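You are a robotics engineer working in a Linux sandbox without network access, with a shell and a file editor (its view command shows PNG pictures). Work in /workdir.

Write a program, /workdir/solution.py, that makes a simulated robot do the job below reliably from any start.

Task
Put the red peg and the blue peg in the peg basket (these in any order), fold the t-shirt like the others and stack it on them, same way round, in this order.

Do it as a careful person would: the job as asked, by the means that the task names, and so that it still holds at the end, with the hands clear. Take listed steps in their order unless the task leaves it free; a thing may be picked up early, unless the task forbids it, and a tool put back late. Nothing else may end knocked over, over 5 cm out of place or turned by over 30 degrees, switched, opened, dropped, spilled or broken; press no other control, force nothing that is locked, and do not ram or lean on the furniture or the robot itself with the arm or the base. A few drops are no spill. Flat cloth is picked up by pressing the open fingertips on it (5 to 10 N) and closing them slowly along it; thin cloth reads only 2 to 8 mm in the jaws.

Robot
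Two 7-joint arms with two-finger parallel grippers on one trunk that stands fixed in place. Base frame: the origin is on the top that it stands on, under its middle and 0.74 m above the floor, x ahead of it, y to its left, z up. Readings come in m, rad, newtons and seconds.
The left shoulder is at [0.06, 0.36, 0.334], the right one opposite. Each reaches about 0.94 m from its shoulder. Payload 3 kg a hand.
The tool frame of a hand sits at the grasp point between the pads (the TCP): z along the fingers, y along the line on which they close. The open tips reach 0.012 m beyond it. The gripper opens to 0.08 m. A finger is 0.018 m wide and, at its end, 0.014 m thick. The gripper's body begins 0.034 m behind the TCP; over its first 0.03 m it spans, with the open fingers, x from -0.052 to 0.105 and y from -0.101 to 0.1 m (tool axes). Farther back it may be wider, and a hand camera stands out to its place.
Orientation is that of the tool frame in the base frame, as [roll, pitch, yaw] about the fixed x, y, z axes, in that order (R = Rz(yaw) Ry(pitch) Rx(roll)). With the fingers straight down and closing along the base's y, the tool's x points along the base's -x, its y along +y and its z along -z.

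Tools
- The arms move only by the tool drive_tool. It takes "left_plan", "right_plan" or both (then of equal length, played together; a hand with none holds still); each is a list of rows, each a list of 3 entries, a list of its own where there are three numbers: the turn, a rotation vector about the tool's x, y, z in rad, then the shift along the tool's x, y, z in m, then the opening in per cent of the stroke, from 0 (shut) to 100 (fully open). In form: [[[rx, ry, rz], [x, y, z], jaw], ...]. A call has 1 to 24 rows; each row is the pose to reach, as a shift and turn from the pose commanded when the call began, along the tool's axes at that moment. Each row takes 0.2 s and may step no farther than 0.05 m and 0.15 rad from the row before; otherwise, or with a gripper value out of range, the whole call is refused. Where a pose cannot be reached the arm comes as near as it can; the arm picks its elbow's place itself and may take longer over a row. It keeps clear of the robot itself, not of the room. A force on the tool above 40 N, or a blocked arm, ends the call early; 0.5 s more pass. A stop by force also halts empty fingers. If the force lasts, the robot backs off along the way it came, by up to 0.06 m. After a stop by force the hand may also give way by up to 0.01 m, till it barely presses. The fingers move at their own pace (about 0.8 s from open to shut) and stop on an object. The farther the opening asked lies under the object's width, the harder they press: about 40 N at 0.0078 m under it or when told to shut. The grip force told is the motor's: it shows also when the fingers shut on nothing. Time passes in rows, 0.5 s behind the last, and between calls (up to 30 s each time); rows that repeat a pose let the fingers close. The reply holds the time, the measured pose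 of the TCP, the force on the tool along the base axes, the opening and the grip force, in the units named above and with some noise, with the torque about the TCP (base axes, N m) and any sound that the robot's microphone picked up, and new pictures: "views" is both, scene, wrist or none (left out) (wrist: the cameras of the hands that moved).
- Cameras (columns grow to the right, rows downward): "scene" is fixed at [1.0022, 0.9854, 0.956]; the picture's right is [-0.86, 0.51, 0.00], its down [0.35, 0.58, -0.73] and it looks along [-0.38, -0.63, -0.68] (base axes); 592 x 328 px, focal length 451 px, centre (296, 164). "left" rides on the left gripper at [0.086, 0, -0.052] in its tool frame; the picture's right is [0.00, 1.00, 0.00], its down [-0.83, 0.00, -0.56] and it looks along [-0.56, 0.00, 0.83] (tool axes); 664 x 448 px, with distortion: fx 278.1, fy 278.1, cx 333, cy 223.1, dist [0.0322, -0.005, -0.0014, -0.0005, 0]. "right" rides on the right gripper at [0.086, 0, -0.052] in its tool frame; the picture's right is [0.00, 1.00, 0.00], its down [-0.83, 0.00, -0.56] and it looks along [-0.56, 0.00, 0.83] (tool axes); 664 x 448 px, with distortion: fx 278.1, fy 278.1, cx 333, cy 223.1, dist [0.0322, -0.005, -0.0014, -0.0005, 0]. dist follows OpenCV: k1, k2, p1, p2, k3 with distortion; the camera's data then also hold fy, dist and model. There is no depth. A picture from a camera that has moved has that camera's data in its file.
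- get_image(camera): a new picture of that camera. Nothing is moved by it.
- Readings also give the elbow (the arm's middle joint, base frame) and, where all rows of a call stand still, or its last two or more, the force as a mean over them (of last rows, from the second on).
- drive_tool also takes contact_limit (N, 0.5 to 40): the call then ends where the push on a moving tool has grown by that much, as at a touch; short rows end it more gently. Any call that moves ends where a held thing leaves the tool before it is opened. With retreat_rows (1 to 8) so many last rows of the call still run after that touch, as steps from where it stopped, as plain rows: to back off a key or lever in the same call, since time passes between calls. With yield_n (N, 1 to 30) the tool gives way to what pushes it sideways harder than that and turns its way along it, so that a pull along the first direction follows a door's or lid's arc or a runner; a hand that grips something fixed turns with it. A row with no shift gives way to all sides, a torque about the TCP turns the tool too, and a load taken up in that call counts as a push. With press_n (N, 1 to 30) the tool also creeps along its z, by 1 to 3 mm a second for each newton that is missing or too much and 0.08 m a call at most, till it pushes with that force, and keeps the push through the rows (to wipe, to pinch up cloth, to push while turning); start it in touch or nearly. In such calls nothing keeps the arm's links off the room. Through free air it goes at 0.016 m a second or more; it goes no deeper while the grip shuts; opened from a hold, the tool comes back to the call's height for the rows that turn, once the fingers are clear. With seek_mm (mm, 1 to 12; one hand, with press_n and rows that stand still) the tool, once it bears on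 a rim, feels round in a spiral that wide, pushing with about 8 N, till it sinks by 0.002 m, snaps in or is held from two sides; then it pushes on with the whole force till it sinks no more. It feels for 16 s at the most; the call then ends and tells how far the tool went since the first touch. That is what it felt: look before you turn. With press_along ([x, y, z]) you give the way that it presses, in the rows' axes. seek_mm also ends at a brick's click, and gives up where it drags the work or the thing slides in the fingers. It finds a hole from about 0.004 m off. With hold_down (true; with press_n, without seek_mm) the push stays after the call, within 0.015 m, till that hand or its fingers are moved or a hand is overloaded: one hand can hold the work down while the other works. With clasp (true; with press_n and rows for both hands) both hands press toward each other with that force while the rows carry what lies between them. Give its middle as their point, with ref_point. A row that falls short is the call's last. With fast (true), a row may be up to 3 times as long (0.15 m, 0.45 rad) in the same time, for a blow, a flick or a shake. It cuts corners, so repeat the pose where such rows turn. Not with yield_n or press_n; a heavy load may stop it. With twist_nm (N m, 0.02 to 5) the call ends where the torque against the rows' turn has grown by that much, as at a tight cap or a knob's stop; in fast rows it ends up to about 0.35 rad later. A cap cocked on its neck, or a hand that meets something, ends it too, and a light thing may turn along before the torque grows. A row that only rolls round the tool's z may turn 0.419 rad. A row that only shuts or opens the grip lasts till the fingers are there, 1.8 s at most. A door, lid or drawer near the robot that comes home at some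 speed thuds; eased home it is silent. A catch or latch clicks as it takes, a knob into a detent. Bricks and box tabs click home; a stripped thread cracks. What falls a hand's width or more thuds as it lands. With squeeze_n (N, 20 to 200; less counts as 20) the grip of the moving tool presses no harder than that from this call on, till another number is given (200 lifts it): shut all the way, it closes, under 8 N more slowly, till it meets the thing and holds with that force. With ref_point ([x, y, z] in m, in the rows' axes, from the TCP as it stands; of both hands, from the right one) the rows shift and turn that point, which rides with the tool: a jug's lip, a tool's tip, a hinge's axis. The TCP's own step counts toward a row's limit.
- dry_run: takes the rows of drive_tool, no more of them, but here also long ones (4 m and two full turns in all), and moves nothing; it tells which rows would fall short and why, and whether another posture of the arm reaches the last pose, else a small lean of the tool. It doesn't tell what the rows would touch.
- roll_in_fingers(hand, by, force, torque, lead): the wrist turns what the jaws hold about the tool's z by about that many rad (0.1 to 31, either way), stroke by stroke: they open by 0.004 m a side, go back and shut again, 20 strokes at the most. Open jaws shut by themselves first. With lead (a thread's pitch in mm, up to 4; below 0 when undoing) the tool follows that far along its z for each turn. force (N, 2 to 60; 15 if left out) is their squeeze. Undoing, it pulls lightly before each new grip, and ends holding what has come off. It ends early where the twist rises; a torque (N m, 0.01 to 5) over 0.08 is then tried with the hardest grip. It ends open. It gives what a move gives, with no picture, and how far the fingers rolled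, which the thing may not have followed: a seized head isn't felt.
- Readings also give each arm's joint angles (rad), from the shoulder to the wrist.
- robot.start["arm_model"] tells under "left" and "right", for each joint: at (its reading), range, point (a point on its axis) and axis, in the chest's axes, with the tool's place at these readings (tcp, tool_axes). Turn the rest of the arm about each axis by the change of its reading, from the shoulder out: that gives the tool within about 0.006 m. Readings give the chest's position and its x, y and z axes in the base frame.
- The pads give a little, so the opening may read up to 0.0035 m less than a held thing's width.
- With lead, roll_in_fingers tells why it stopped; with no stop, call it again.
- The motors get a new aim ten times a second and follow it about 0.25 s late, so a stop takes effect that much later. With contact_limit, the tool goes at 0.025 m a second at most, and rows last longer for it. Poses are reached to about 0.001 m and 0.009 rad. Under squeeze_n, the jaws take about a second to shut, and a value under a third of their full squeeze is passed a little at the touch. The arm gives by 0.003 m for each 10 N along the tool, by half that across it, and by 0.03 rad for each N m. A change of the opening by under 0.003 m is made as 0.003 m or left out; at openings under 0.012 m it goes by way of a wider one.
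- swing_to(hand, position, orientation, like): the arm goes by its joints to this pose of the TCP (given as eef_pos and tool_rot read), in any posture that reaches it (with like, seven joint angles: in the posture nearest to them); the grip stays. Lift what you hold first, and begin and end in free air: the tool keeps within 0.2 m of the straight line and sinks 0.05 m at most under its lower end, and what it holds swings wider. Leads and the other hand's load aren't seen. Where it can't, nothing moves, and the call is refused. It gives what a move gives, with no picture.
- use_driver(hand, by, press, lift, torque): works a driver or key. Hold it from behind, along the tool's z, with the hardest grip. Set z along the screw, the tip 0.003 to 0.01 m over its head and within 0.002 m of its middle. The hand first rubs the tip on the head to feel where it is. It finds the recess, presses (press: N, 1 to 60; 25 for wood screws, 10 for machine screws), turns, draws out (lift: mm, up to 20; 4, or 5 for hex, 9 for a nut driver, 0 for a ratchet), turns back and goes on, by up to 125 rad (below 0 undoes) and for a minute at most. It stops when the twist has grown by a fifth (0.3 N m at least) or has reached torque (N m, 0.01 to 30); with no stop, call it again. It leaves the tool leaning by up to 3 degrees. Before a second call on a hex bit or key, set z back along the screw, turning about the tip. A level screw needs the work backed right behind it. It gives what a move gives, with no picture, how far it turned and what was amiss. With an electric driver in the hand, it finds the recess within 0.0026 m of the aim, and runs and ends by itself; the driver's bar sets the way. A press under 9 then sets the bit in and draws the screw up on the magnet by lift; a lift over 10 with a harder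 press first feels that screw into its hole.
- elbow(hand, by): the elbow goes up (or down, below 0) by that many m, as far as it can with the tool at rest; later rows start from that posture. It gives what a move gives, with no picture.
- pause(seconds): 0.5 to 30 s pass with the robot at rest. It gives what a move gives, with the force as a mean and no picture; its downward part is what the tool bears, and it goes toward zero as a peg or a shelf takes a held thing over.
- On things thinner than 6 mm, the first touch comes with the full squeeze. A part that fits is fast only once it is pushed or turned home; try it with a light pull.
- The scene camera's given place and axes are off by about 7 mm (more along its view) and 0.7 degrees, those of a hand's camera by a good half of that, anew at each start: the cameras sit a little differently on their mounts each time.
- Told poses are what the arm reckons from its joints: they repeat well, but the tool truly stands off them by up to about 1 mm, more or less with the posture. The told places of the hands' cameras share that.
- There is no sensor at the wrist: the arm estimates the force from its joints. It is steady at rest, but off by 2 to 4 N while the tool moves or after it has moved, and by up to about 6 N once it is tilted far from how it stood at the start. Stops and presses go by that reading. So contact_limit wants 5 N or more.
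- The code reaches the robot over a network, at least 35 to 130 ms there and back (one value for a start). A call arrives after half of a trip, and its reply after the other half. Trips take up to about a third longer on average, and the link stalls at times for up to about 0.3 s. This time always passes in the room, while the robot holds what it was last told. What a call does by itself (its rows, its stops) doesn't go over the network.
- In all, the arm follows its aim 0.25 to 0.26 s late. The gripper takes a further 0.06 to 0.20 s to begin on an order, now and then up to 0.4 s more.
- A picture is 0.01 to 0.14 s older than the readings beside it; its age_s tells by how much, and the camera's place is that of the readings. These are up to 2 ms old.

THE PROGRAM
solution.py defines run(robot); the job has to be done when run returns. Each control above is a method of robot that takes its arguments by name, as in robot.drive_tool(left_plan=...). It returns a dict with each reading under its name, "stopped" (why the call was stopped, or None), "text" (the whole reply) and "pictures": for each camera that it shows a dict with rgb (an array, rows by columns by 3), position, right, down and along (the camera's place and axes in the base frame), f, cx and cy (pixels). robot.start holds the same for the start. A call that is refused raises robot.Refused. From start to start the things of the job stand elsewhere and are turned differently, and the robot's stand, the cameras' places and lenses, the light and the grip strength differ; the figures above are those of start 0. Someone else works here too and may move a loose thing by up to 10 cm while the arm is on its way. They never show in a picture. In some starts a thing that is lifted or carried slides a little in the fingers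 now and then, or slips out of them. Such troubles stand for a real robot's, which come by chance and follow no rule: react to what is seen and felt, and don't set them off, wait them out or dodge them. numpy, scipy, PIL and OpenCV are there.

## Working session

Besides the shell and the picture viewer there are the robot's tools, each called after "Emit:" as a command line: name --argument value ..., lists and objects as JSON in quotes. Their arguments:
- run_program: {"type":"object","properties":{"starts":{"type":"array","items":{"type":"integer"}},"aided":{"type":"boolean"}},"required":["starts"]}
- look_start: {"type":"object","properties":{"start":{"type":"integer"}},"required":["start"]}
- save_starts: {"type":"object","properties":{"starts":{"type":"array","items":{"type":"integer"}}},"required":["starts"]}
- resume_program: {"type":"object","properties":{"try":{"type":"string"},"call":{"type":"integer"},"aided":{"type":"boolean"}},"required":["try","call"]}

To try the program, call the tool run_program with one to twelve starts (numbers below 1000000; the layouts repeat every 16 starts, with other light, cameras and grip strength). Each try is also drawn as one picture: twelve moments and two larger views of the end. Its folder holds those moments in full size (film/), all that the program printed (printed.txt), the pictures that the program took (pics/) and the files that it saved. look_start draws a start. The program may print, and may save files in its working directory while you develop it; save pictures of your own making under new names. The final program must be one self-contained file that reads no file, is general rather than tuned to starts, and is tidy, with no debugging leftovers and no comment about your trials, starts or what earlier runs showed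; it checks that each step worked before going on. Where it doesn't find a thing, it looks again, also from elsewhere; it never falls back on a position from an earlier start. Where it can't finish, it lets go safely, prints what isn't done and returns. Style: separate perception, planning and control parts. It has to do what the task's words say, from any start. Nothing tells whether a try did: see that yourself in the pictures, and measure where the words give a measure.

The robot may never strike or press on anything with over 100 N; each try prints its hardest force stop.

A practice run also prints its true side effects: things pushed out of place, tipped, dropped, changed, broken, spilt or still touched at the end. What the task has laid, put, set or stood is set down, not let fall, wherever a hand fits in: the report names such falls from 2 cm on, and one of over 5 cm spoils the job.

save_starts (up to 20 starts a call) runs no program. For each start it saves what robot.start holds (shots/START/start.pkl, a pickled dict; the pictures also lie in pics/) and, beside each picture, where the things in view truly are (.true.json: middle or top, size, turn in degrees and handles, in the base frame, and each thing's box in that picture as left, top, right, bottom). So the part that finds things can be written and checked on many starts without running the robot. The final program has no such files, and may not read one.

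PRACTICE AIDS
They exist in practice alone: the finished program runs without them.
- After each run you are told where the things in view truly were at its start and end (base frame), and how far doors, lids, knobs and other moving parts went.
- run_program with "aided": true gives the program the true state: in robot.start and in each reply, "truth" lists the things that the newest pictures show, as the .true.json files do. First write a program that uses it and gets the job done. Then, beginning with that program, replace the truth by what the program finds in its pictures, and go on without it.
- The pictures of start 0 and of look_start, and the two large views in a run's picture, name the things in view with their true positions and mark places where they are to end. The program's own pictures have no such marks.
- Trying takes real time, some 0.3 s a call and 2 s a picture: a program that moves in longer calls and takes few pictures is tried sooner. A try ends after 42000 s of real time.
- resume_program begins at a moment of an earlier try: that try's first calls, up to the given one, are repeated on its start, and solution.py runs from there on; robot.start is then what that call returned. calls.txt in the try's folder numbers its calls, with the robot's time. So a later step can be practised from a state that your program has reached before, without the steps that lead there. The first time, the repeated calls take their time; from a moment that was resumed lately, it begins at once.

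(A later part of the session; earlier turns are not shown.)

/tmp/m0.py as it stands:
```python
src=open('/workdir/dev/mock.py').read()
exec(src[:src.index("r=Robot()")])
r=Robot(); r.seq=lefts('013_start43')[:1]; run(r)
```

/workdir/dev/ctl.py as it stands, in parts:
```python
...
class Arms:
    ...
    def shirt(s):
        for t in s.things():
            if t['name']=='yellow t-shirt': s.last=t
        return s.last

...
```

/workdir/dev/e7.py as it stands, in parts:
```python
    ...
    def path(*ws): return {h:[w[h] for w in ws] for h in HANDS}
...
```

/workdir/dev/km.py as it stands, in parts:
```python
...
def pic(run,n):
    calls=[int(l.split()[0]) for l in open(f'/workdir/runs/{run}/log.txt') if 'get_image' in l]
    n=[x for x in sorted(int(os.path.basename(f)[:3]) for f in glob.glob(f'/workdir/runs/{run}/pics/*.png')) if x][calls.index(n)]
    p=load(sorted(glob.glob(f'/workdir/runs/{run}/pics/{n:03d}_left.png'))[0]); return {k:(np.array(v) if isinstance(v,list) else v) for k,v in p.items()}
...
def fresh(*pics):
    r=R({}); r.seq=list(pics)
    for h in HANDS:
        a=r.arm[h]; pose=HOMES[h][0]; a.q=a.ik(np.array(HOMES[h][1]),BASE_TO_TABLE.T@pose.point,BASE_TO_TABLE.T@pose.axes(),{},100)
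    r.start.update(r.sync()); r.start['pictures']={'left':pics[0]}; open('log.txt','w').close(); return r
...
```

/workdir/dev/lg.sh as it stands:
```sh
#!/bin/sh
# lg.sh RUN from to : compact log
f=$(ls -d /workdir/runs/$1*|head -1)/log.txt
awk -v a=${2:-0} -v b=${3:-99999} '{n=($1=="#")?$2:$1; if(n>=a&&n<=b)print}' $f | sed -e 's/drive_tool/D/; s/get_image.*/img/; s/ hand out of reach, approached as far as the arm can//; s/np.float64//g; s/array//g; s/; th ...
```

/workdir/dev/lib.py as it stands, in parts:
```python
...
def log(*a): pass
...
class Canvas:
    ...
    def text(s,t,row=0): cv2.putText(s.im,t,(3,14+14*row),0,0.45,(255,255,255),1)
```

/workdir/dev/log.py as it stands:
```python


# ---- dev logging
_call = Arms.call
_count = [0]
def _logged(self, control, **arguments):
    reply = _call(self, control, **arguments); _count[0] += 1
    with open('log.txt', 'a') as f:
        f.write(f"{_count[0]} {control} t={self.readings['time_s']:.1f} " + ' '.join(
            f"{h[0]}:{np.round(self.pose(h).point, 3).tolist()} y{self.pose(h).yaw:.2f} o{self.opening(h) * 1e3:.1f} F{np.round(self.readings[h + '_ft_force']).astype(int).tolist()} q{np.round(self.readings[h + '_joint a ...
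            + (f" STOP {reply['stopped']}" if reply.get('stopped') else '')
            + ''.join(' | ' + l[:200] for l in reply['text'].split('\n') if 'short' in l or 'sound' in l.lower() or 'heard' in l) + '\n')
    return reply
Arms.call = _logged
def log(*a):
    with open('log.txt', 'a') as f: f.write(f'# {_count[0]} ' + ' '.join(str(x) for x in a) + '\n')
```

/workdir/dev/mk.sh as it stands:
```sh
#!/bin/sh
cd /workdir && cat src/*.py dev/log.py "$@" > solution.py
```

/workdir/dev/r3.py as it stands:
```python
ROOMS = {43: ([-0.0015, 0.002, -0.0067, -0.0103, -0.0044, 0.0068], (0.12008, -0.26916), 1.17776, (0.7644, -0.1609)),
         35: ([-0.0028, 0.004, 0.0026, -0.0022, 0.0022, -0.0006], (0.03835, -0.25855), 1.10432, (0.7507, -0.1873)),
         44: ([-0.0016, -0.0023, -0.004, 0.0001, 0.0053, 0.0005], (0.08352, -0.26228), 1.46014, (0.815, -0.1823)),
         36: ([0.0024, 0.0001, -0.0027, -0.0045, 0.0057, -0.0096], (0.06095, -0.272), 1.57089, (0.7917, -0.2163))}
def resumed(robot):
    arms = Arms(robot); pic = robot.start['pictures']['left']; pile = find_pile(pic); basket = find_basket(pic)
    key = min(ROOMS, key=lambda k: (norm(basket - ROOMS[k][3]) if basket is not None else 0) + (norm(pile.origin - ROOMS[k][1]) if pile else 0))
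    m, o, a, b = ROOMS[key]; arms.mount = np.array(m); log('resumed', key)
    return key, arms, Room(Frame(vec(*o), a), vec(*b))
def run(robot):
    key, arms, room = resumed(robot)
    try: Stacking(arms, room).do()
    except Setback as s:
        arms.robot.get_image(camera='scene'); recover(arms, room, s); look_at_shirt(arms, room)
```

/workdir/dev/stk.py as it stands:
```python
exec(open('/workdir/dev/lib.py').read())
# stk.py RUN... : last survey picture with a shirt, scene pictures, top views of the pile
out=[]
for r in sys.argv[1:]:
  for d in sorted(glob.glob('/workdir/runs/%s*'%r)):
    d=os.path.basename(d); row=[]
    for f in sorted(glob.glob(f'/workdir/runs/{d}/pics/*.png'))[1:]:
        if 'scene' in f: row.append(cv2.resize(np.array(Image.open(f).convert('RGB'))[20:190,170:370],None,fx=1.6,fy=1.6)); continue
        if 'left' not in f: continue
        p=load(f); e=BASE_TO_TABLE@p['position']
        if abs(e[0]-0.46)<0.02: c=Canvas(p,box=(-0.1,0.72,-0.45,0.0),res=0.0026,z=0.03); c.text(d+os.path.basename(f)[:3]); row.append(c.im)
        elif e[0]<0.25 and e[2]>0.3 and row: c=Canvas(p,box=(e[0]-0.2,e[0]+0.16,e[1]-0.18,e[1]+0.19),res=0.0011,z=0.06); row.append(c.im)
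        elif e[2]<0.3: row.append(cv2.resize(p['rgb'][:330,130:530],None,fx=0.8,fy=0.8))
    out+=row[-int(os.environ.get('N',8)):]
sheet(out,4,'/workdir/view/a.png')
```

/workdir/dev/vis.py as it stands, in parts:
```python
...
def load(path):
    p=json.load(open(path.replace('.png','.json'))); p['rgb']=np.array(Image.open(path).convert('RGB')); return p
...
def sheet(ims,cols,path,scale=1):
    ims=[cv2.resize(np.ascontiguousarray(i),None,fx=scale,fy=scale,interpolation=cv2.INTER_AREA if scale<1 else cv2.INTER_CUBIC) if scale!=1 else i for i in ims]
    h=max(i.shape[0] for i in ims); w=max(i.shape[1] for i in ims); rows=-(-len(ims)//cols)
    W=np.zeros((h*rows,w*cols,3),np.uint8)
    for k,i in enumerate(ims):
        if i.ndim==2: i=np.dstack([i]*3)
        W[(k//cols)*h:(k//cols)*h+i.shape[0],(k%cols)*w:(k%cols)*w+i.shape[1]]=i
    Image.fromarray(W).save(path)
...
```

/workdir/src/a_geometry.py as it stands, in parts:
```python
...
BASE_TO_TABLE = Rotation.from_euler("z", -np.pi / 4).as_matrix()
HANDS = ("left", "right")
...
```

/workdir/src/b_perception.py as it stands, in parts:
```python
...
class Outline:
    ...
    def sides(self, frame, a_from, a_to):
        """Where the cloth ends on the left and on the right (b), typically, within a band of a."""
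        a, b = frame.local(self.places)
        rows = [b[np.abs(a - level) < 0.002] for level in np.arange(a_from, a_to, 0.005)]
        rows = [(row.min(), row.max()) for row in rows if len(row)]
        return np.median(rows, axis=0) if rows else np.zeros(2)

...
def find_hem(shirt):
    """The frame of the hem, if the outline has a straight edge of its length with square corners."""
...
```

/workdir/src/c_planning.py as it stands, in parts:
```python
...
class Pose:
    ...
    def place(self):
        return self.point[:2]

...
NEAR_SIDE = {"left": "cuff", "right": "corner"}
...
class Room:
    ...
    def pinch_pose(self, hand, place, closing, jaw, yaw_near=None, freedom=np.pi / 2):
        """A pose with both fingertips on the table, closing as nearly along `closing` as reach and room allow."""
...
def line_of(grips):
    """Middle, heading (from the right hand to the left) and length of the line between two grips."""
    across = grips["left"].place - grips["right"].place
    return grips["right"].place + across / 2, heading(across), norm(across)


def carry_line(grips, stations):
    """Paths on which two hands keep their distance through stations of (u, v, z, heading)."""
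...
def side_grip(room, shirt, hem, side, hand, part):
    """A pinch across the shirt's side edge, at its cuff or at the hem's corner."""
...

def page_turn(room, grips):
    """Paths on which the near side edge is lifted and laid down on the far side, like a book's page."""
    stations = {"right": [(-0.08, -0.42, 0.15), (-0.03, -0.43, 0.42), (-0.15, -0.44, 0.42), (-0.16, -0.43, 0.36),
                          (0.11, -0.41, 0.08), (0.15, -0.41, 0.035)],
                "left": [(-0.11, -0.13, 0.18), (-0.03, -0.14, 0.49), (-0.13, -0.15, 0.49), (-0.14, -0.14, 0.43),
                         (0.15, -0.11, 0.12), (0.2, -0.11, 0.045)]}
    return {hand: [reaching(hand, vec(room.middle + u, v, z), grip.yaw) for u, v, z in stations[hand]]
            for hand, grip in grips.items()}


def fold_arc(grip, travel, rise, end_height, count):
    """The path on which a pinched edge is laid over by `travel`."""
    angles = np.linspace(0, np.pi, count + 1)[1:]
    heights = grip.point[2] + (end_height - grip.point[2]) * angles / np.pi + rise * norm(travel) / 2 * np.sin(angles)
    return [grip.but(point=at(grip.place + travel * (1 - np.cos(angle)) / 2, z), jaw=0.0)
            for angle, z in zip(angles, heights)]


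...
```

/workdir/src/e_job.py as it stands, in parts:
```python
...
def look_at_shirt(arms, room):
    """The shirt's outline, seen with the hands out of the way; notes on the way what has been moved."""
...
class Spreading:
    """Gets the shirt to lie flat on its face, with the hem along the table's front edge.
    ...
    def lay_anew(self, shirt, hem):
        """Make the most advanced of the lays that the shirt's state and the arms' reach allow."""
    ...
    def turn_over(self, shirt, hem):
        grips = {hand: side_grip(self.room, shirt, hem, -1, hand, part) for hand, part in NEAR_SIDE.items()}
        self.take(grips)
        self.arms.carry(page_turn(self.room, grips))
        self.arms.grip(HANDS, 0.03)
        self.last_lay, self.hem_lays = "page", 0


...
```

```bash
cd /workdir && cut -c1-260 /tmp/mock/log.txt | sed -e 's/ F\[[^]]*\]//g; s/ o[0-9][0-9.]*//g' | tail -12; cat > /tmp/t2.py <<'E'
exec(open('/workdir/dev/km.py').read())
r=fresh(pic('013_start36',148)); key,arms,room=resumed(r); sh=look_at_shirt(arms,room); hem=find_hem(sh); sp=Spreading(arms,room); sp.last_lay='hem'
try: sp.lay_anew(sh,hem)
except Setback: pass
for h in HANDS:
  for t in [t for t in r.trace if t[0]==h][-40::2]: print(h,t[1].round(2),round(t[2],3))
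E
python /tmp/t2.py
```

```text
2 get_image t=0.0 l:[0.46,-0.312,0.459] y-1.57 q[0.5,0.4,0.0,1.1,-0.2,2.2,-0.3] r:[0.03,-0.66,0.3] y-0.79 q[-0.1,-0.3,-0.1,2.5,-0.0,1.0,-0.2]
# 2 misfit 0.053 area 0.159 length 0.54 [ 0.44854762 -0.16184762]
# 2 placed True Frame(origin=array([ 0.45098658, -0.44797259]), angle=np.float64(1.5708811187422036)) uneven 0.008 up True
# 2 side -1 left cuff [ 0.326 -0.207] (np.float64(-1.57), array([ 0.  , -0.15]))
# 2 side -1 right corner [ 0.032 -0.171] (np.float64(1.57), array([-0.,  0.]))
3 drive_tool t=0.0 l:[0.248,-0.122,0.043] y-1.57 q[1.5,0.4,-0.8,2.8,-1.4,-0.3,1.4] r:[0.284,-0.416,0.043] y1.57 q[0.4,0.5,0.1,2.3,-0.1,0.4,-1.7]
4 drive_tool t=0.0 l:[0.248,-0.122,0.025] y-1.57 q[1.6,0.5,-0.8,2.8,-1.2,-0.4,1.3] r:[0.284,-0.416,0.024] y1.57 q[0.4,0.5,0.1,2.3,-0.1,0.3,-1.7]
5 drive_tool t=0.0 l:[0.248,-0.122,0.02] y-1.57 q[1.6,0.5,-0.8,2.8,-1.2,-0.4,1.2] r:[0.284,-0.416,0.019] y1.57 q[0.4,0.5,0.1,2.3,-0.1,0.3,-1.7]
6 drive_tool t=0.0 l:[0.248,-0.122,0.016] y-1.57 q[1.6,0.6,-0.8,2.8,-1.1,-0.4,1.2] r:[0.284,-0.416,0.015] y1.57 q[0.4,0.5,0.1,2.3,-0.1,0.3,-1.7]
7 drive_tool t=0.0 l:[0.248,-0.122,0.013] y-1.57 q[1.6,0.6,-0.8,2.8,-1.1,-0.4,1.2] r:[0.284,-0.416,0.013] y1.57 q[0.4,0.5,0.1,2.3,-0.1,0.3,-1.7]
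8 drive_tool t=0.0 l:[0.248,-0.122,0.013] y-1.57 q[1.6,0.6,-0.8,2.8,-1.1,-0.4,1.2] r:[0.284,-0.416,0.013] y1.57 q[0.4,0.5,0.1,2.3,-0.1,0.3,-1.7]
9 drive_tool t=0.0 l:[0.05,-0.169,0.96] y-2.70 q[2.1,1.2,-2.7,1.0,-2.5,-0.6,2.1] r:[0.3,-0.44,0.42] y1.57 q[0.4,-0.1,0.1,2.0,0.0,1.3,-1.9]
left [ 0.53  0.04  0.07  1.87 -0.08  1.63 -0.18] 0.0
left [ 0.54 -0.07  0.08  2.08 -0.05  1.45 -0.15] 0.0
left [ 0.56 -0.16  0.09  2.28 -0.02  1.26 -0.13] 0.0
left [ 0.58 -0.23  0.11  2.46  0.01  1.08 -0.1 ] 0.0
left [ 0.61 -0.29  0.14  2.62  0.04  0.89 -0.08] 0.0
left [ 0.64 -0.32  0.17  2.77  0.08  0.69 -0.05] 0.0
left [ 0.69 -0.31  0.21  2.9   0.12  0.47 -0.01] 0.0
left [ 0.73 -0.24  0.27  3.01  0.15  0.22  0.06] 0.0
left [ 0.83  0.1  -0.11  2.91 -0.89 -0.02  0.83] 0.0
left [ 1.52  0.42 -0.81  2.77 -1.29 -0.31  1.3 ] 0.0
left [ 1.58  0.51 -0.83  2.77 -1.19 -0.39  1.25] 0.0
left [ 1.59  0.56 -0.83  2.77 -1.14 -0.43  1.23] 0.0
left [ 1.6   0.58 -0.83  2.76 -1.12 -0.45  1.22] 0.0
left [ 1.65  0.47 -1.05  2.55 -2.08 -0.47  2.03] 0.0
left [ 1.86  0.57 -1.4   2.45 -2.27 -0.58  2.08] 0.043
left [ 1.98  0.65 -1.68  2.3  -2.42 -0.58  2.08] 0.111
left [ 2.04  0.72 -1.93  2.07 -2.55 -0.58  2.08] 0.188
left [ 2.01  0.74 -2.12  1.72 -2.63 -0.58  2.08] 0.28
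left [ 1.94  0.75 -2.31  1.21 -2.64 -0.58  2.08] 0.396
left [ 2.09  1.02 -2.58  1.09 -2.56 -0.58  2.08] 0.486
right [ 0.09 -0.25 -0.07  2.56 -0.02  0.84 -0.59] 0.0
right [ 0.15 -0.21 -0.05  2.57 -0.02  0.79 -0.75] 0.0
right [ 0.21 -0.16 -0.03  2.56 -0.01  0.74 -0.93] 0.0
right [ 0.27 -0.1  -0.    2.55 -0.    0.69 -1.1 ] 0.0
right [ 0.32 -0.03  0.03  2.52  0.    0.65 -1.27] 0.0
right [ 0.35  0.05  0.06  2.48 -0.    0.62 -1.44] 0.0
right [ 0.38  0.13  0.1   2.43 -0.02  0.59 -1.61] 0.0
right [ 0.4   0.21  0.14  2.36 -0.06  0.57 -1.77] 0.0
right [ 0.42  0.37  0.12  2.35 -0.1   0.42 -1.73] 0.0
right [ 0.44  0.47  0.1   2.33 -0.13  0.34 -1.71] 0.0
right [ 0.44  0.51  0.09  2.32 -0.14  0.32 -1.71] 0.0
right [ 0.45  0.53  0.08  2.31 -0.14  0.3  -1.7 ] 0.0
right [ 0.45  0.54  0.08  2.31 -0.14  0.3  -1.7 ] 0.0
right [ 0.44  0.46  0.11  2.23 -0.11  0.46 -1.72] 0.0
right [ 0.44  0.4   0.13  2.12 -0.09  0.63 -1.72] 0.0
right [ 0.44  0.34  0.15  2.01 -0.07  0.8  -1.73] 0.0
right [ 0.43  0.27  0.16  1.89 -0.05  0.98 -1.75] 0.0
right [ 0.43  0.25  0.16  1.72 -0.04  1.18 -1.75] 0.0
right [ 0.44  0.28  0.16  1.48 -0.05  1.39 -1.75] 0.0
right [ 0.39  0.02  0.15  1.82 -0.    1.3  -1.82] 0.0
```

```bash
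cd /workdir && for r in 013_start43 013_start44 013_start35; do a=$(grep "side -1 left" runs/$r/log.txt | head -1 | awk '{print $2}'); sh dev/lg.sh $r $a $((a+11)) 330 | sed -e 's/ F\[[^]]*\]//g; s/ o[0-9][0-9.]*//g; s/ r:.*\] y[-0-9.]* q[^ ]*//' | grep -v "^#"; echo; done
```

```text
109 img
110 D t=247.7 l:[0.224,-0.116,0.045] y-1.57 q[1.4,0.3,-0.6,2.9,-0.9,-0.2,1.0]
111 D t=248.9 l:[0.222,-0.118,0.025] y-1.58 q[1.5,0.4,-0.6,2.8,-0.8,-0.3,1.0]
112 D t=249.7 l:[0.223,-0.118,0.019] y-1.57 q[1.5,0.4,-0.6,2.8,-0.8,-0.3,1.0]
113 D t=250.6 l:[0.223,-0.118,0.016] y-1.57 q[1.5,0.4,-0.6,2.8,-0.8,-0.3,1.0]
114 D t=251.8 l:[0.222,-0.119,0.016] y-1.57 q[1.5,0.4,-0.6,2.8,-0.8,-0.3,1.0]
115 D t=255.6 l:[0.469,-0.118,0.02] y-1.57 q[0.1,0.4,-0.0,2.7,-0.8,-0.2,0.1]
116 D t=257.7 l:[0.469,-0.118,0.021] y-1.57 q[0.1,0.4,-0.0,2.8,-0.8,-0.1,0.1]
117 D t=264.0 l:[0.458,-0.312,0.457] y-1.57 q[-1.9,-0.6,2.1,1.1,0.2,2.2,-0.6]
118 swing_to t=268.7 l:[0.46,-0.312,0.458] y-1.57 q[0.4,0.4,0.2,1.1,-0.2,2.2,-0.2]
119 img
120 D t=273.4 l:[0.523,-0.447,0.043] y-3.14 q[0.0,0.9,0.5,1.5,-0.6,0.8,-1.6]

98 img
99 D t=205.0 l:[0.225,-0.137,0.043] y-1.93 q[0.9,0.3,0.1,2.9,0.0,-0.2,-0.2]
100 D t=207.0 l:[0.224,-0.136,0.026] y-1.93 q[0.9,0.3,0.1,2.9,0.0,-0.2,-0.2]
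101 D t=208.0 l:[0.224,-0.136,0.023] y-1.92 q[0.9,0.3,0.1,2.9,0.0,-0.2,-0.2]
102 D t=208.8 l:[0.224,-0.136,0.023] y-1.92 q[0.9,0.3,0.1,2.9,0.0,-0.2,-0.2]
103 D t=210.0 l:[0.224,-0.137,0.024] y-1.92 q[0.9,0.3,0.1,2.9,0.0,-0.2,-0.2]
104 D t=212.4 l:[0.416,-0.132,0.02] y-1.93 q[0.1,0.4,0.2,2.8,-0.4,-0.2,-0.5]
105 D t=215.0 l:[0.415,-0.132,0.021] y-1.93 q[0.1,0.4,0.2,2.8,-0.4,-0.2,-0.5]
106 D t=221.2 l:[0.457,-0.313,0.455] y-1.57 q[-1.9,-0.6,2.1,1.1,0.2,2.2,-0.6]
107 swing_to t=225.8 l:[0.46,-0.312,0.458] y-1.57 q[0.4,0.4,0.2,1.1,-0.2,2.2,-0.2]
108 img
109 D t=230.0 l:[0.503,-0.451,0.042] y-3.12 q[0.2,0.9,0.3,1.6,-0.4,0.8,-1.6]

98 img
99 D t=203.5 l:[0.266,-0.116,0.043] y-1.59 q[0.6,0.2,0.2,2.9,-0.5,0.1,0.5]
100 D t=204.7 l:[0.267,-0.116,0.024] y-1.59 q[0.7,0.3,0.0,2.8,-0.6,0.0,0.5]
101 D t=205.6 l:[0.266,-0.117,0.018] y-1.59 q[0.7,0.3,-0.0,2.8,-0.6,-0.0,0.6]
102 D t=206.4 l:[0.267,-0.116,0.016] y-1.58 q[0.8,0.3,-0.1,2.8,-0.7,-0.0,0.6]
103 D t=207.5 l:[0.267,-0.117,0.016] y-1.58 q[0.8,0.3,-0.0,2.8,-0.6,-0.0,0.6]
104 D t=209.5 l:[0.408,-0.119,0.02] y-1.59 q[0.2,0.3,0.1,2.8,-0.6,0.0,0.1]
105 D t=211.3 l:[0.408,-0.119,0.021] y-1.59 q[0.2,0.3,0.1,2.8,-0.6,0.0,0.1]
106 D t=216.8 l:[0.461,-0.311,0.457] y-1.57 q[0.1,0.5,0.7,1.1,-0.4,2.2,-0.1]
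107 swing_to t=218.4 l:[0.459,-0.312,0.459] y-1.57 q[0.4,0.4,0.2,1.1,-0.2,2.2,-0.2]
108 img
109 D t=223.5 l:[0.512,-0.448,0.043] y-3.16 q[0.2,0.9,0.3,1.6,-0.4,0.8,-1.7]
```

```bash
cd /workdir && python - <<'E'
s=open('src/c_planning.py').read()
i=s.index('def page_turn'); j=s.index('def fold_arc')
s=s[:i]+'''def seam_grips(room, shirt, hem):
    """Grips on the near side seam, at the hem's corner and under the arm."""
    armpit = hem.place(0.245, shirt.sides(hem, 0.2, 0.23)[0] + 0.008)
    return {"left": room.pinch_pose("left", armpit, hem.along, 0.04, -np.pi, 0.3),
            "right": side_grip(room, shirt, hem, -1, "right", "corner")}


def page_turn(room, grips):
    """Paths on which the near side seam is lifted and laid down on the far side, like a book's page."""
    (_, v), angle, _ = line_of(grips)
    return carry_line(grips, [(room.middle + du, v + dv, z, angle) for du, dv, z in (
        (-0.09, 0, 0.16), (-0.03, -0.02, 0.46), (-0.15, 0, 0.46), (-0.16, 0, 0.36), (0.11, 0, 0.08), (0.15, 0, 0.035))])


'''+s[j:]
open('src/c_planning.py','w').write(s)
s=open('src/e_job.py').read()
s=s.replace("grips = {hand: side_grip(self.room, shirt, hem, -1, hand, part) for hand, part in NEAR_SIDE.items()}\n        self.take","grips = seam_grips(self.room, shirt, hem)\n        self.take")
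open('src/e_job.py','w').write(s)
E
sh dev/mk.sh dev/r3.py; python /tmp/t1.py 2>&1 | sed -e 's/np.float64//g; s/array//g' | cut -c1-250
```

```text
9 drive_tool t=0.0 l:[0.302,-0.203,0.46] y-3.14 o3.0 F[0,0,0] q[0.5,-0.5,0.3,2.2,0.1,1.4,-1.7] r:[0.298,-0.416,0.46] y1.57 o3.0 F[0,0,0] q[0.4,-0.1,0.2,1.9,0.0,1.4,-1.8]
10 drive_tool t=0.0 l:[0.602,-0.203,0.035] y-3.14 o3.0 F[0,0,0] q[0.1,0.5,0.0,2.3,-0.0,0.3,-2.2] r:[0.598,-0.416,0.035] y1.57 o3.0 F[0,0,0] q[0.6,1.2,0.1,1.1,-0.2,0.5,-1.6]
11 drive_tool t=0.0 l:[0.602,-0.203,0.035] y-3.14 o30.0 F[0,0,0] q[0.1,0.5,0.0,2.3,-0.0,0.3,-2.2] r:[0.598,-0.416,0.035] y1.57 o30.0 F[0,0,0] q[0.6,1.2,0.1,1.1,-0.2,0.5,-1.6]
# 0 resumed 36
# 2 misfit 0.053 area 0.159 length 0.54 [ 0.44854762 -0.16184762]
# 2 placed True Frame(origin=([ 0.45098658, -0.44797259]), angle=(1.5708811187422036)) uneven 0.008 up True
# 2 side -1 right corner [ 0.032 -0.171] ((1.57), ([-0.,  0.]))
# 22 resumed 43
# 24 misfit 0.042 area 0.164 length 0.549 None
# 24 edges [[-0.171, 0.172], [-0.181, 0.167], [-0.243, 0.209]]
# 24 side 1 left cuff [0.353 0.226] ((0.0), ([ 0.2 , -0.06]))
# 38 edges [[-0.171, 0.172], [-0.181, 0.167], [-0.243, 0.209]]
# 38 side 1 left cuff [0.353 0.226] ((0.0), ([ 0.2 , -0.06]))
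# 52 edges [[-0.17, 0.077], [-0.179, 0.091], [-0.243, 0.091]]
# 52 edges [[-0.17, 0.077], [-0.179, 0.091], [-0.243, 0.091]]
# 52 side -1 left cuff [ 0.328 -0.247] ((-1.57), ([ 0.  , -0.15]))
# 52 side -1 right corner [ 0.033 -0.169] ((1.57), ([-0.06, -0.  ]))
# 63 edges [[-0.113, 0.077], [-0.117, 0.091], [-0.123, 0.093]]
# 75 bundle (Frame(origin=([ 0.45301646, -0.19020747]), angle=(1.5102641399559946)), (0.23679196442364875), (0.22437674637760174)) 0.923
[229, 240, 251, 262, 273, 284, 296, 306, 317, 328, 339, 349] [60, 74, 89, 102, 115, 127, 139, 151, 164, 166, 181, 183]
False
page
left min [ 0.13 -0.48  0.02  1.13 -0.23  0.12 -2.19] max [ 0.69  0.48  0.29  2.68  0.14  2.17 -0.28] err 0.000
right min [-0.08 -0.3  -0.11  1.13 -0.18  0.3  -1.82] max [ 0.56  1.15  0.18  2.57  0.02  1.49 -0.17] err 0.000
sleeves
left min [-0.51 -0.08 -0.35  1.13 -0.44 -0.06 -0.28] max [0.52 0.54 0.46 2.57 0.04 2.17 1.1 ] err 0.000
right min [-0.08 -0.45 -0.11  2.13 -0.56  0.39 -0.67] max [0.83 0.59 0.71 2.79 0.18 1.33 0.49] err 0.000
left min [-1.97 -0.86 -2.28  1.07 -1.95 -0.21 -2.3 ] max [2.86 1.12 2.17 3.01 0.26 2.41 1.87] err 0.042
right min [-0.08 -0.37 -0.43  1.81 -0.19  0.42 -1.72] max [0.96 0.75 0.18 2.66 0.07 0.97 0.48] err 0.000
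1 cuff Pose(point=([ 0.68075677, -0.09317842,  0.01414244]), yaw=(0.00016933324804724315), lean=([3.49999995e-01, 5.92666365e-05]), jaw=0.03) [-1.97587634e-01 -3.34581561e-05]
1 corner Pose(point=([ 0.63399904, -0.41831762,  0.0125    ]), yaw=(-1.5706269935468493), lean=([0., 0.]), jaw=0.028) [-0.11048041 -0.00369264]
-1 cuff Pose(point=([ 0.22041736, -0.11767361,  0.01340571]), yaw=(-1.570626993546849), lean=([ 2.53999871e-05, -1.49999998e-01]), jaw=0.028) [2.50099460e-01 4.23501543e-05]
-1 corner Pose(point=([ 0.29800108, -0.41240679,  0.0131    ]), yaw=(1.570965660042944), lean=([-5.99999991e-02, -1.01599948e-05]), jaw=0.028) [ 0.10851755 -0.00962328]
(0.86, -0.36) 0 -1.56 -0.16 0.06 0.694 1.01
(0.86, -0.36) 0.8 -0.76 -0.1 0.16 0.693 1.007
(0.86, -0.36) 1.6 0.04 0.06 0.15 0.695 1.007
(0.86, -0.36) 2.3 0.74 0.16 0.01 0.692 1.011
(0.76, -0.28) 0.1 -1.44 -0.1 -0.0 0.585 -0.008
(0.76, -0.28) 1.5 -0.04 -0.1 0.0 0.61 0.01
(0.76, -0.28) 2.2 0.66 -0.1 -0.0 0.616 0.008
```

Emit:
resume_program --try "013_start43" --call 130

```text
start 43: the program ran to its end; ended at 382 s after 42 calls; force stops 0; side effects: none; picture: runs/028_start43/film.png
truly, at the start (base frame, m): red peg middle [0.762, 0.33, 0.018], turned 55.0 degrees; peg basket top [0.654, 0.427, 0.015], turned -120.0 degrees; blue peg middle [0.792, 0.382, 0.018], turned 64.0 degrees; yellow t-shirt middle [0.473, 0.121, 0.035], its own corners (two of the hem, then the upper outer ends) [[0.419, 0.181, 0.002], [0.486, 0.141, 0.001], [0.415, 0.04, 0.001], [0.482, 0.216, 0.003]], the middle of its top edge [0.5, 0.019, 0.002], 17% lying open; peg basket middle [0.654, 0.427, 0.033], turned -120.0 degrees; folded yellow t-shirt middle [0.275, -0.106, 0.041], turned 24.0 degrees; peg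 board middle [0.712, 0.393, 0.005], turned 60.0 degrees; folded yellow t-shirt middle [0.266, -0.101, 0.02], turned 22.0 degrees
truly, at the end (base frame, m): red peg middle [0.658, 0.443, 0.023], turned 57.0 degrees; peg basket top [0.651, 0.433, 0.015], turned -121.0 degrees; blue peg middle [0.645, 0.422, 0.023], turned 54.0 degrees; yellow t-shirt middle [0.265, -0.13, 0.063], its own corners (two of the hem, then the upper outer ends) [[0.147, -0.136, 0.002], [0.316, -0.021, 0.054], [0.248, -0.12, 0.076], [0.18, -0.117, 0.061]], the middle of its top edge [0.218, -0.005, 0.053], 32% lying open; folded yellow t-shirt middle [0.275, -0.107, 0.041], turned 24.0 degrees; folded yellow t-shirt middle [0.266, -0.101, 0.02], turned 22.0 degrees; shirt board middle [0.27, -0.103, 0.005], turned 23.0 degrees
```

```bash
cd /workdir
sh dev/lg.sh 028 0 99 200 | grep -E "^#|STOP|short"; N=12 python dev/stk.py 028
```

```text
# 0 resumed 43
# 17 askew (Frame(origin=([ 0.49836236, -0.21126427]), angle=(0.6667125917843313)), (0.24139474488296386), (0.22500608091716118))
# 35 stacked (([ 0.02105875, -0.01047907]), (0.016127034877788188))
```

View /workdir/view/a.png

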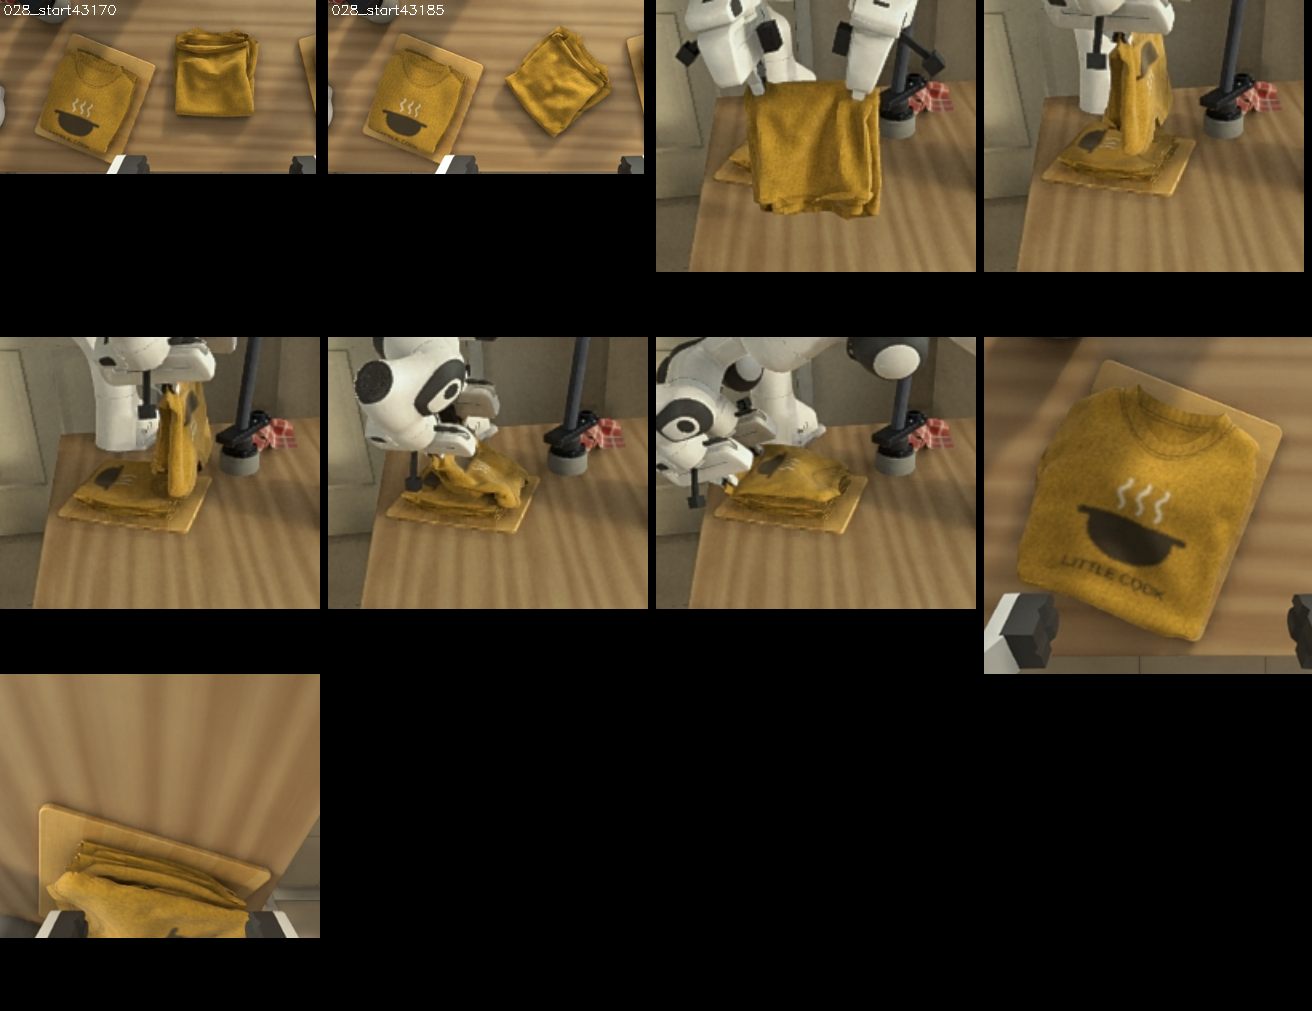

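```bash
cd /workdir && sh dev/mk.sh && python /tmp/m0.py 2>&1 | tail -3
```

```text
Not done: the red peg is not in the basket.
Not done: the blue peg is not in the basket.
Not done: the t-shirt does not lie neatly folded on the pile.
```

Emit:
run_program --starts '[48,52,54,58]'

```text
start 48: the program ran to its end; ended at 467 s after 233 calls; force stops 1, the hardest at 57 N; side effects: none; picture: runs/029_start48/film.png
truly, at the start (base frame, m): red peg middle [0.747, 0.301, 0.018], turned 23.0 degrees; peg basket top [0.708, 0.442, 0.015], turned -152.0 degrees; blue peg middle [0.8, 0.329, 0.018], turned 32.0 degrees; yellow t-shirt middle [0.446, 0.119, 0.035], its own corners (two of the hem, then the upper outer ends) [[0.5, 0.059, 0.002], [0.434, 0.1, 0.001], [0.504, 0.201, 0.001], [0.438, 0.025, 0.003]], the middle of its top edge [0.419, 0.221, 0.002], 17% lying open; peg basket middle [0.708, 0.442, 0.033], turned -152.0 degrees; folded yellow t-shirt middle [0.274, -0.114, 0.041], turned 39.0 degrees
truly, at the end (base frame, m): red peg middle [0.72, 0.446, 0.023], turned 25.0 degrees; peg basket top [0.709, 0.442, 0.015], turned -152.0 degrees; blue peg middle [0.699, 0.436, 0.023], turned 25.0 degrees; yellow t-shirt middle [0.279, -0.13, 0.062], its own corners (two of the hem, then the upper outer ends) [[0.151, -0.15, 0.015], [0.306, -0.002, 0.057], [0.31, -0.063, 0.068], [0.187, -0.146, 0.057]], the middle of its top edge [0.197, -0.017, 0.051], 34% lying open
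setback: the left hand holds nothing
setback: stopped in row 8 (left hand): the force on the tool passed its limit at 57 N (the readings are from after the stop); the

start 52: the program ran to its end; ended at 391 s after 202 calls; force stops 0; side effects: none; picture: runs/029_start52/film.png
truly, at the start (base frame, m): red peg middle [0.826, 0.315, 0.018], turned 58.0 degrees; peg basket top [0.713, 0.407, 0.015], turned -118.0 degrees; blue peg middle [0.854, 0.368, 0.018], turned 67.0 degrees; yellow t-shirt middle [0.446, 0.119, 0.035], its own corners (two of the hem, then the upper outer ends) [[0.5, 0.059, 0.002], [0.434, 0.1, 0.001], [0.504, 0.201, 0.001], [0.438, 0.025, 0.003]], the middle of its top edge [0.419, 0.221, 0.002], 17% lying open; folded yellow t-shirt middle [0.234, -0.152, 0.041], turned 46.0 degrees; folded yellow t-shirt middle [0.224, -0.149, 0.02], turned 44.0 degrees
truly, at the end (base frame, m): red peg middle [0.715, 0.415, 0.023], turned 59.0 degrees; peg basket top [0.71, 0.407, 0.015], turned -120.0 degrees; blue peg middle [0.705, 0.397, 0.023], turned 59.0 degrees; yellow t-shirt middle [0.247, -0.17, 0.061], its own corners (two of the hem, then the upper outer ends) [[0.115, -0.226, 0.002], [0.237, -0.059, 0.055], [0.245, -0.114, 0.056], [0.177, -0.146, 0.063]], the middle of its top edge [0.163, -0.06, 0.054], 34% lying open

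start 54: the program ran to its end; ended at 789 s after 360 calls; force stops 0; side effects: none; picture: runs/029_start54/film.png
truly, at the start (base frame, m): red peg middle [0.792, 0.333, 0.018], turned 51.0 degrees; peg basket top [0.692, 0.44, 0.015], turned -125.0 degrees; blue peg middle [0.826, 0.383, 0.018], turned 60.0 degrees; yellow t-shirt middle [0.446, 0.119, 0.035], its own corners (two of the hem, then the upper outer ends) [[0.5, 0.059, 0.002], [0.434, 0.1, 0.001], [0.504, 0.201, 0.001], [0.438, 0.025, 0.003]], the middle of its top edge [0.419, 0.221, 0.002], 17% lying open; peg basket middle [0.692, 0.44, 0.033], turned -125.0 degrees; folded yellow t-shirt middle [0.236, -0.112, 0.041], turned 55.0 degrees; peg board middle [0.747, 0.401, 0.005], turned 55.0 degrees; folded yellow t-shirt middle [0.22, -0.112, 0.02], turned 52.0 degrees; shirt board middle [0.23, -0.111, 0.005], turned 53.0 degrees
truly, at the end (base frame, m): red peg middle [0.698, 0.451, 0.023], turned 56.0 degrees; peg basket top [0.691, 0.441, 0.015], turned -125.0 degrees; blue peg middle [0.685, 0.432, 0.023], turned 54.0 degrees; yellow t-shirt middle [0.246, -0.125, 0.061], its own corners (two of the hem, then the upper outer ends) [[0.143, -0.182, 0.011], [0.233, 0.006, 0.053], [0.217, -0.07, 0.065], [0.145, -0.208, 0.035]], the middle of its top edge [0.141, -0.051, 0.053], 34% lying open

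start 58: the program ran to its end; ended at 424 s after 217 calls; force stops 1, the hardest at 48 N; side effects: none; picture: runs/029_start58/film.png
truly, at the start (base frame, m): red peg middle [0.763, 0.289, 0.018], turned 29.0 degrees; peg basket top [0.708, 0.425, 0.015], turned -146.0 degrees; blue peg middle [0.813, 0.323, 0.018], turned 38.0 degrees; yellow t-shirt middle [0.446, 0.119, 0.035], its own corners (two of the hem, then the upper outer ends) [[0.5, 0.059, 0.002], [0.434, 0.1, 0.001], [0.504, 0.201, 0.001], [0.438, 0.025, 0.003]], the middle of its top edge [0.419, 0.221, 0.002], 17% lying open; peg basket middle [0.708, 0.425, 0.033], turned -146.0 degrees; peg board middle [0.746, 0.368, 0.005], turned 34.0 degrees
truly, at the end (base frame, m): red peg middle [0.72, 0.435, 0.023], turned 35.0 degrees; peg basket top [0.708, 0.428, 0.015], turned -147.0 degrees; blue peg middle [0.7, 0.421, 0.023], turned 34.0 degrees; yellow t-shirt middle [0.424, 0.043, 0.016], its own corners (two of the hem, then the upper outer ends) [[0.34, -0.098, 0.002], [0.365, 0.107, 0.011], [0.407, 0.101, 0.021], [0.315, -0.016, 0.001]], the middle of its top edge [0.291, 0.081, 0.002], 30% lying open
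setback: a hand fell short of its goal
Not done: the t-shirt does not lie neatly folded on the pile.
```

```bash
cd /workdir; for s in 48 52 54 58; do echo == $s; sh dev/lg.sh 029_start$s 0 999 150 | grep -E "^#" | grep -v "misfit\|mount\|Room" | sed -e 's/Frame(origin=//; s/angle=//' | awk '{gsub(/[0-9]\.[0-9][0-9][0-9][0-9]+/,"&@"); print}' | sed -E 's/([0-9]\.[0-9]{3})[0-9]+@/\1/g' | cut -c1-120 | tail -42; done
```

```text
== 48
# 42 look None 0 0 0
# 48 look heap 0 0 0
# 59 look line 1 0 0
# 71 look diagonal 1 0 0
# 82 look sleeves 1 0 0
# 82 placed False ([ 0.277, -0.138]), (0.043)) uneven 0.164 up False
# 93 look diagonal 1 0 0
# 104 look sleeves 1 0 0
# 104 placed False ([ 0.473 , -0.339]), (1.456)) uneven 0.137 up False
# 115 look hem 1 1 0
# 115 placed True ([ 0.460, -0.435]), (1.586)) uneven 0.038 up False
# 126 look hem 1 2 0
# 126 placed True ([ 0.463, -0.447 ]), (1.586)) uneven 0.039 up False
# 137 look sleeves 1 2 0
# 137 placed False ([ 0.473, -0.385]), (1.619)) uneven 0.086 up False
# 148 look hem 1 3 0
# 148 placed True ([ 0.467, -0.448]), (1.607)) uneven 0.005 up False
# 148 flat
# 148 edges [[-0.172, 0.171], [-0.172, 0.175], [-0.203, 0.21]]
# 148 side 1 left cuff [0.351 0.214] ((-1.53), ([0., 0.]))
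# 153 setback the left hand holds nothing
# 156 edges [[-0.169, 0.174], [-0.169, 0.18], [-0.203, 0.217]]
# 156 side 1 left cuff [0.346 0.218] ((-1.53), ([0., 0.]))
# 165 edges [[-0.169, 0.13], [-0.169, 0.118], [-0.203, 0.115]]
# 165 edges [[-0.169, 0.13], [-0.169, 0.118], [-0.203, 0.115]]
# 165 side -1 left cuff [ 0.32  -0.215] ((-2.03), ([-0.07, -0.13]))
# 165 side -1 right corner [ 0.038 -0.168] ((1.61), ([-0.06, -0.  ]))
# 172 setback stopped in row 8 (left hand): the force on the tool passed its limit at 57 N (the readings are from after 
# 177 edges [[-0.104, 0.124], [-0.111, 0.112], [-0.119, 0.104]]
# 190 bundle (([ 0.452, -0.174]), (1.623)), (0.234), (0.232)) 0.947
# 207 askew (([ 0.518, -0.245]), (0.938)), (0.244), (0.235))
# 225 stacked (([0.019, 0.010]), (0.016))
== 52
# 42 look None 0 0 0
# 48 look heap 0 0 0
# 59 look line 1 0 0
# 71 look diagonal 1 0 0
# 71 placed False ([ 0.469, -0.367]), (1.626)) uneven 0.111 up False
# 82 look hem 1 1 0
# 82 placed True ([ 0.445, -0.448]), (1.548)) uneven 0.013 up False
# 93 look hem 1 2 0
# 93 placed True ([ 0.446, -0.452]), (1.570)) uneven 0.025 up False
# 104 look sleeves 1 2 0
# 104 placed False ([ 0.428, -0.354]), (1.503)) uneven 0.129 up False
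# 115 look hem 1 3 0
# 115 placed True ([ 0.449, -0.447]), (1.583)) uneven 0.01 up False
# 115 flat
# 115 edges [[-0.173, 0.173], [-0.175, 0.171], [-0.213, 0.241]]
# 115 side 1 left cuff [0.341 0.242] ((-1.56), ([0., 0.]))
# 125 edges [[-0.172, 0.132], [-0.175, 0.113], [-0.215, 0.105]]
# 125 side 1 left corner [0.029 0.139] ((-1.56), ([0., 0.]))
# 135 edges [[-0.169, 0.098], [-0.174, 0.106], [-0.213, 0.111]]
# 135 edges [[-0.169, 0.098], [-0.174, 0.106], [-0.213, 0.111]]
# 135 side -1 left cuff [ 0.329 -0.211] ((-1.56), ([ 0.  , -0.15]))
# 135 side -1 right corner [ 0.033 -0.169] ((1.58), ([-0.,  0.]))
# 146 edges [[-0.107, 0.101], [-0.107, 0.106], [-0.103, 0.107]]
# 159 bundle (([ 0.438, -0.192]), (1.570)), (0.231), (0.251)) 0.877
# 176 askew (([ 0.468, -0.204]), (0.772)), (0.240), (0.256))
# 194 stacked (([0.015, 0.014]), (0.020))
== 54
# 82 look diagonal 2 0 0
# 93 look sleeves 2 0 0
# 104 look diagonal 2 0 0
# 115 look sleeves 2 0 0
# 127 look diagonal 2 0 0
# 139 look sleeves 2 0 0
# 139 placed False ([ 0.454, -0.342]), (1.624)) uneven 0.123 up False
# 150 look hem 2 1 0
# 150 placed True ([ 0.461, -0.448]), (1.586)) uneven 0.04 up False
# 161 look hem 2 2 0
# 161 placed True ([ 0.461, -0.449]), (1.575)) uneven 0.037 up False
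# 173 look sleeves 2 2 0
# 173 placed False ([ 0.389, -0.379]), (1.307)) uneven 0.093 up False
# 184 look hem 2 3 0
# 184 placed True ([ 0.449 , -0.444]), (1.602)) uneven 0.054 up False
# 195 look hem 2 4 0
# 195 placed True ([ 0.448, -0.450]), (1.570)) uneven 0.033 up False
# 208 look sleeves 2 4 0
# 208 placed False ([ 0.405, -0.375 ]), (1.403)) uneven 0.099 up False
# 219 look hem 2 5 0
# 219 placed True ([ 0.450, -0.447]), (1.581)) uneven 0.066 up False
# 230 look line 3 0 0
# 241 look diagonal 3 0 0
# 253 look sleeves 3 0 0
# 253 placed False ([ 0.398, -0.331]), (1.440)) uneven 0.131 up False
# 264 look hem 3 1 0
# 264 placed True ([ 0.451, -0.445]), (1.547)) uneven 0.024 up False
# 275 look hem 3 2 0
# 275 placed True ([ 0.449, -0.454]), (1.550)) uneven 0.003 up False
# 275 flat
# 275 edges [[-0.174, 0.172], [-0.169, 0.174], [-0.221, 0.2]]
# 275 side 1 left cuff [0.326 0.199] ((-1.59), ([ 0.12, -0.  ]))
# 284 edges [[-0.173, 0.156], [-0.168, 0.113], [-0.221, 0.108]]
# 284 side 1 left corner [0.036 0.162] ((-1.59), ([ 0., -0.]))
# 294 edges [[-0.17, 0.107], [-0.167, 0.115], [-0.221, 0.11]]
# 294 edges [[-0.17, 0.107], [-0.167, 0.115], [-0.221, 0.11]]
# 294 side -1 left cuff [ 0.332 -0.219] ((-1.97), ([-0.06, -0.14]))
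# 294 side -1 right corner [ 0.03 -0.17] ((1.55), ([0., 0.]))
# 305 edges [[-0.108, 0.108], [-0.112, 0.113], [-0.109, 0.108]]
# 317 bundle (([ 0.451, -0.196]), (1.586)), (0.243), (0.235)) 0.929
# 333 askew (([ 0.476, -0.204]), (0.764)), (0.243), (0.242))
# 352 stacked (([0.016, 0.006]), (0.020))
== 58
# 42 look None 0 0 0
# 48 look heap 0 0 0
# 59 look line 1 0 0
# 71 look line 2 0 0
# 83 look line 3 0 0
# 94 look diagonal 3 0 0
# 105 look sleeves 3 0 0
# 118 look diagonal 3 0 0
# 118 placed False ([ 0.453, -0.359]), (1.530)) uneven 0.129 up False
# 129 look hem 3 1 0
# 129 placed True ([ 0.448, -0.448]), (1.582)) uneven 0.003 up False
# 129 flat
# 129 edges [[-0.176, 0.175], [-0.174, 0.176], [-0.208, 0.216]]
# 129 side 1 left cuff [0.326 0.216] ((-1.43), ([0., 0.]))
# 140 edges [[-0.172, 0.156], [-0.172, 0.11], [-0.207, 0.102]]
# 140 side 1 left corner [0.042 0.166] ((-1.56), ([0., 0.]))
# 150 edges [[-0.168, 0.122], [-0.17, 0.112], [-0.207, 0.104]]
# 150 edges [[-0.168, 0.122], [-0.17, 0.112], [-0.207, 0.104]]
# 150 side -1 left cuff [ 0.325 -0.206] ((-1.56), ([0., 0.]))
# 150 side -1 right corner [ 0.028 -0.166] ((1.58), ([-0.,  0.]))
# 160 edges [[-0.108, 0.118], [-0.108, 0.108], [-0.11, 0.098]]
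# 173 bundle (([ 0.435, -0.181]), (1.602)), (0.241), (0.233)) 0.934
# 190 askew (([ 0.475, -0.202]), (0.758)), (0.248), (0.237))
# 202 setback a hand fell short of its goal
```

```bash
cd /workdir && cat > dev/seq.py <<'E'
exec(open('/workdir/dev/lib.py').read())
# seq.py RUN:from-to ... : survey pictures (top view) labelled by call number;  env BOX,RES,COLS
box=eval(os.environ.get('BOX','(0.12,0.8,-0.5,0.1)')); res=float(os.environ.get('RES',0.0028)); out=[]
for arg in sys.argv[1:]:
    r,rng=(arg.split(':')+['0-9999'])[:2]; a,b=map(int,rng.split('-'))
    d=glob.glob('/workdir/runs/%s*'%r)[0]
    calls=[int(l.split()[0]) for l in open(d+'/log.txt') if 'get_image' in l and l[0]!='#']
    files=[f for f in sorted(glob.glob(d+'/pics/*left.png')) if not os.path.basename(f).startswith('000_')]
    files=files[len(files)-len(calls):]
    for n,f in zip(calls,files):
        p=load(f); e=BASE_TO_TABLE@p['position']
        if a<=n<=b and abs(e[0]-0.46)<0.03 and e[2]>0.5:
            c=Canvas(p,box=box,res=res); c.text(f"{os.path.basename(d)[9:]}@{n}"); out.append(c.im)
sheet(out,int(os.environ.get('COLS',6)),'/workdir/view/'+os.environ.get('O','a')+'.png')
E
BOX='(0.17,0.75,-0.5,0.07)' RES=0.002 COLS=5 python dev/seq.py 029_start48:148-191 029_start52:115-160 029_start54:275-318 029_start58:129-174;  N=2 python - <<'E'
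import sys,os; sys.argv=['x']
exec(open('/workdir/dev/lib.py').read())
out=[]
for s in (48,52,54,58):
    fs=sorted(glob.glob(f'/workdir/runs/029_start{s}/pics/*.png')); sc=[f for f in fs if 'scene' in f and '000_' not in f]
    for f in sc[-5:-1]: out.append(cv2.resize(np.array(Image.open(f).convert('RGB'))[20:170,180:350],None,fx=1.6,fy=1.6))
    l=[f for f in fs if 'left' in f]; p=load(l[-2]); e=BASE_TO_TABLE@p['position']
    out.append(Canvas(p,box=(e[0]-0.22,e[0]+0.16,e[1]-0.18,e[1]+0.19),res=0.0015,z=0.06).im)
sheet(out,5,'/workdir/view/b.png')
E
```

```text
(no output)
```

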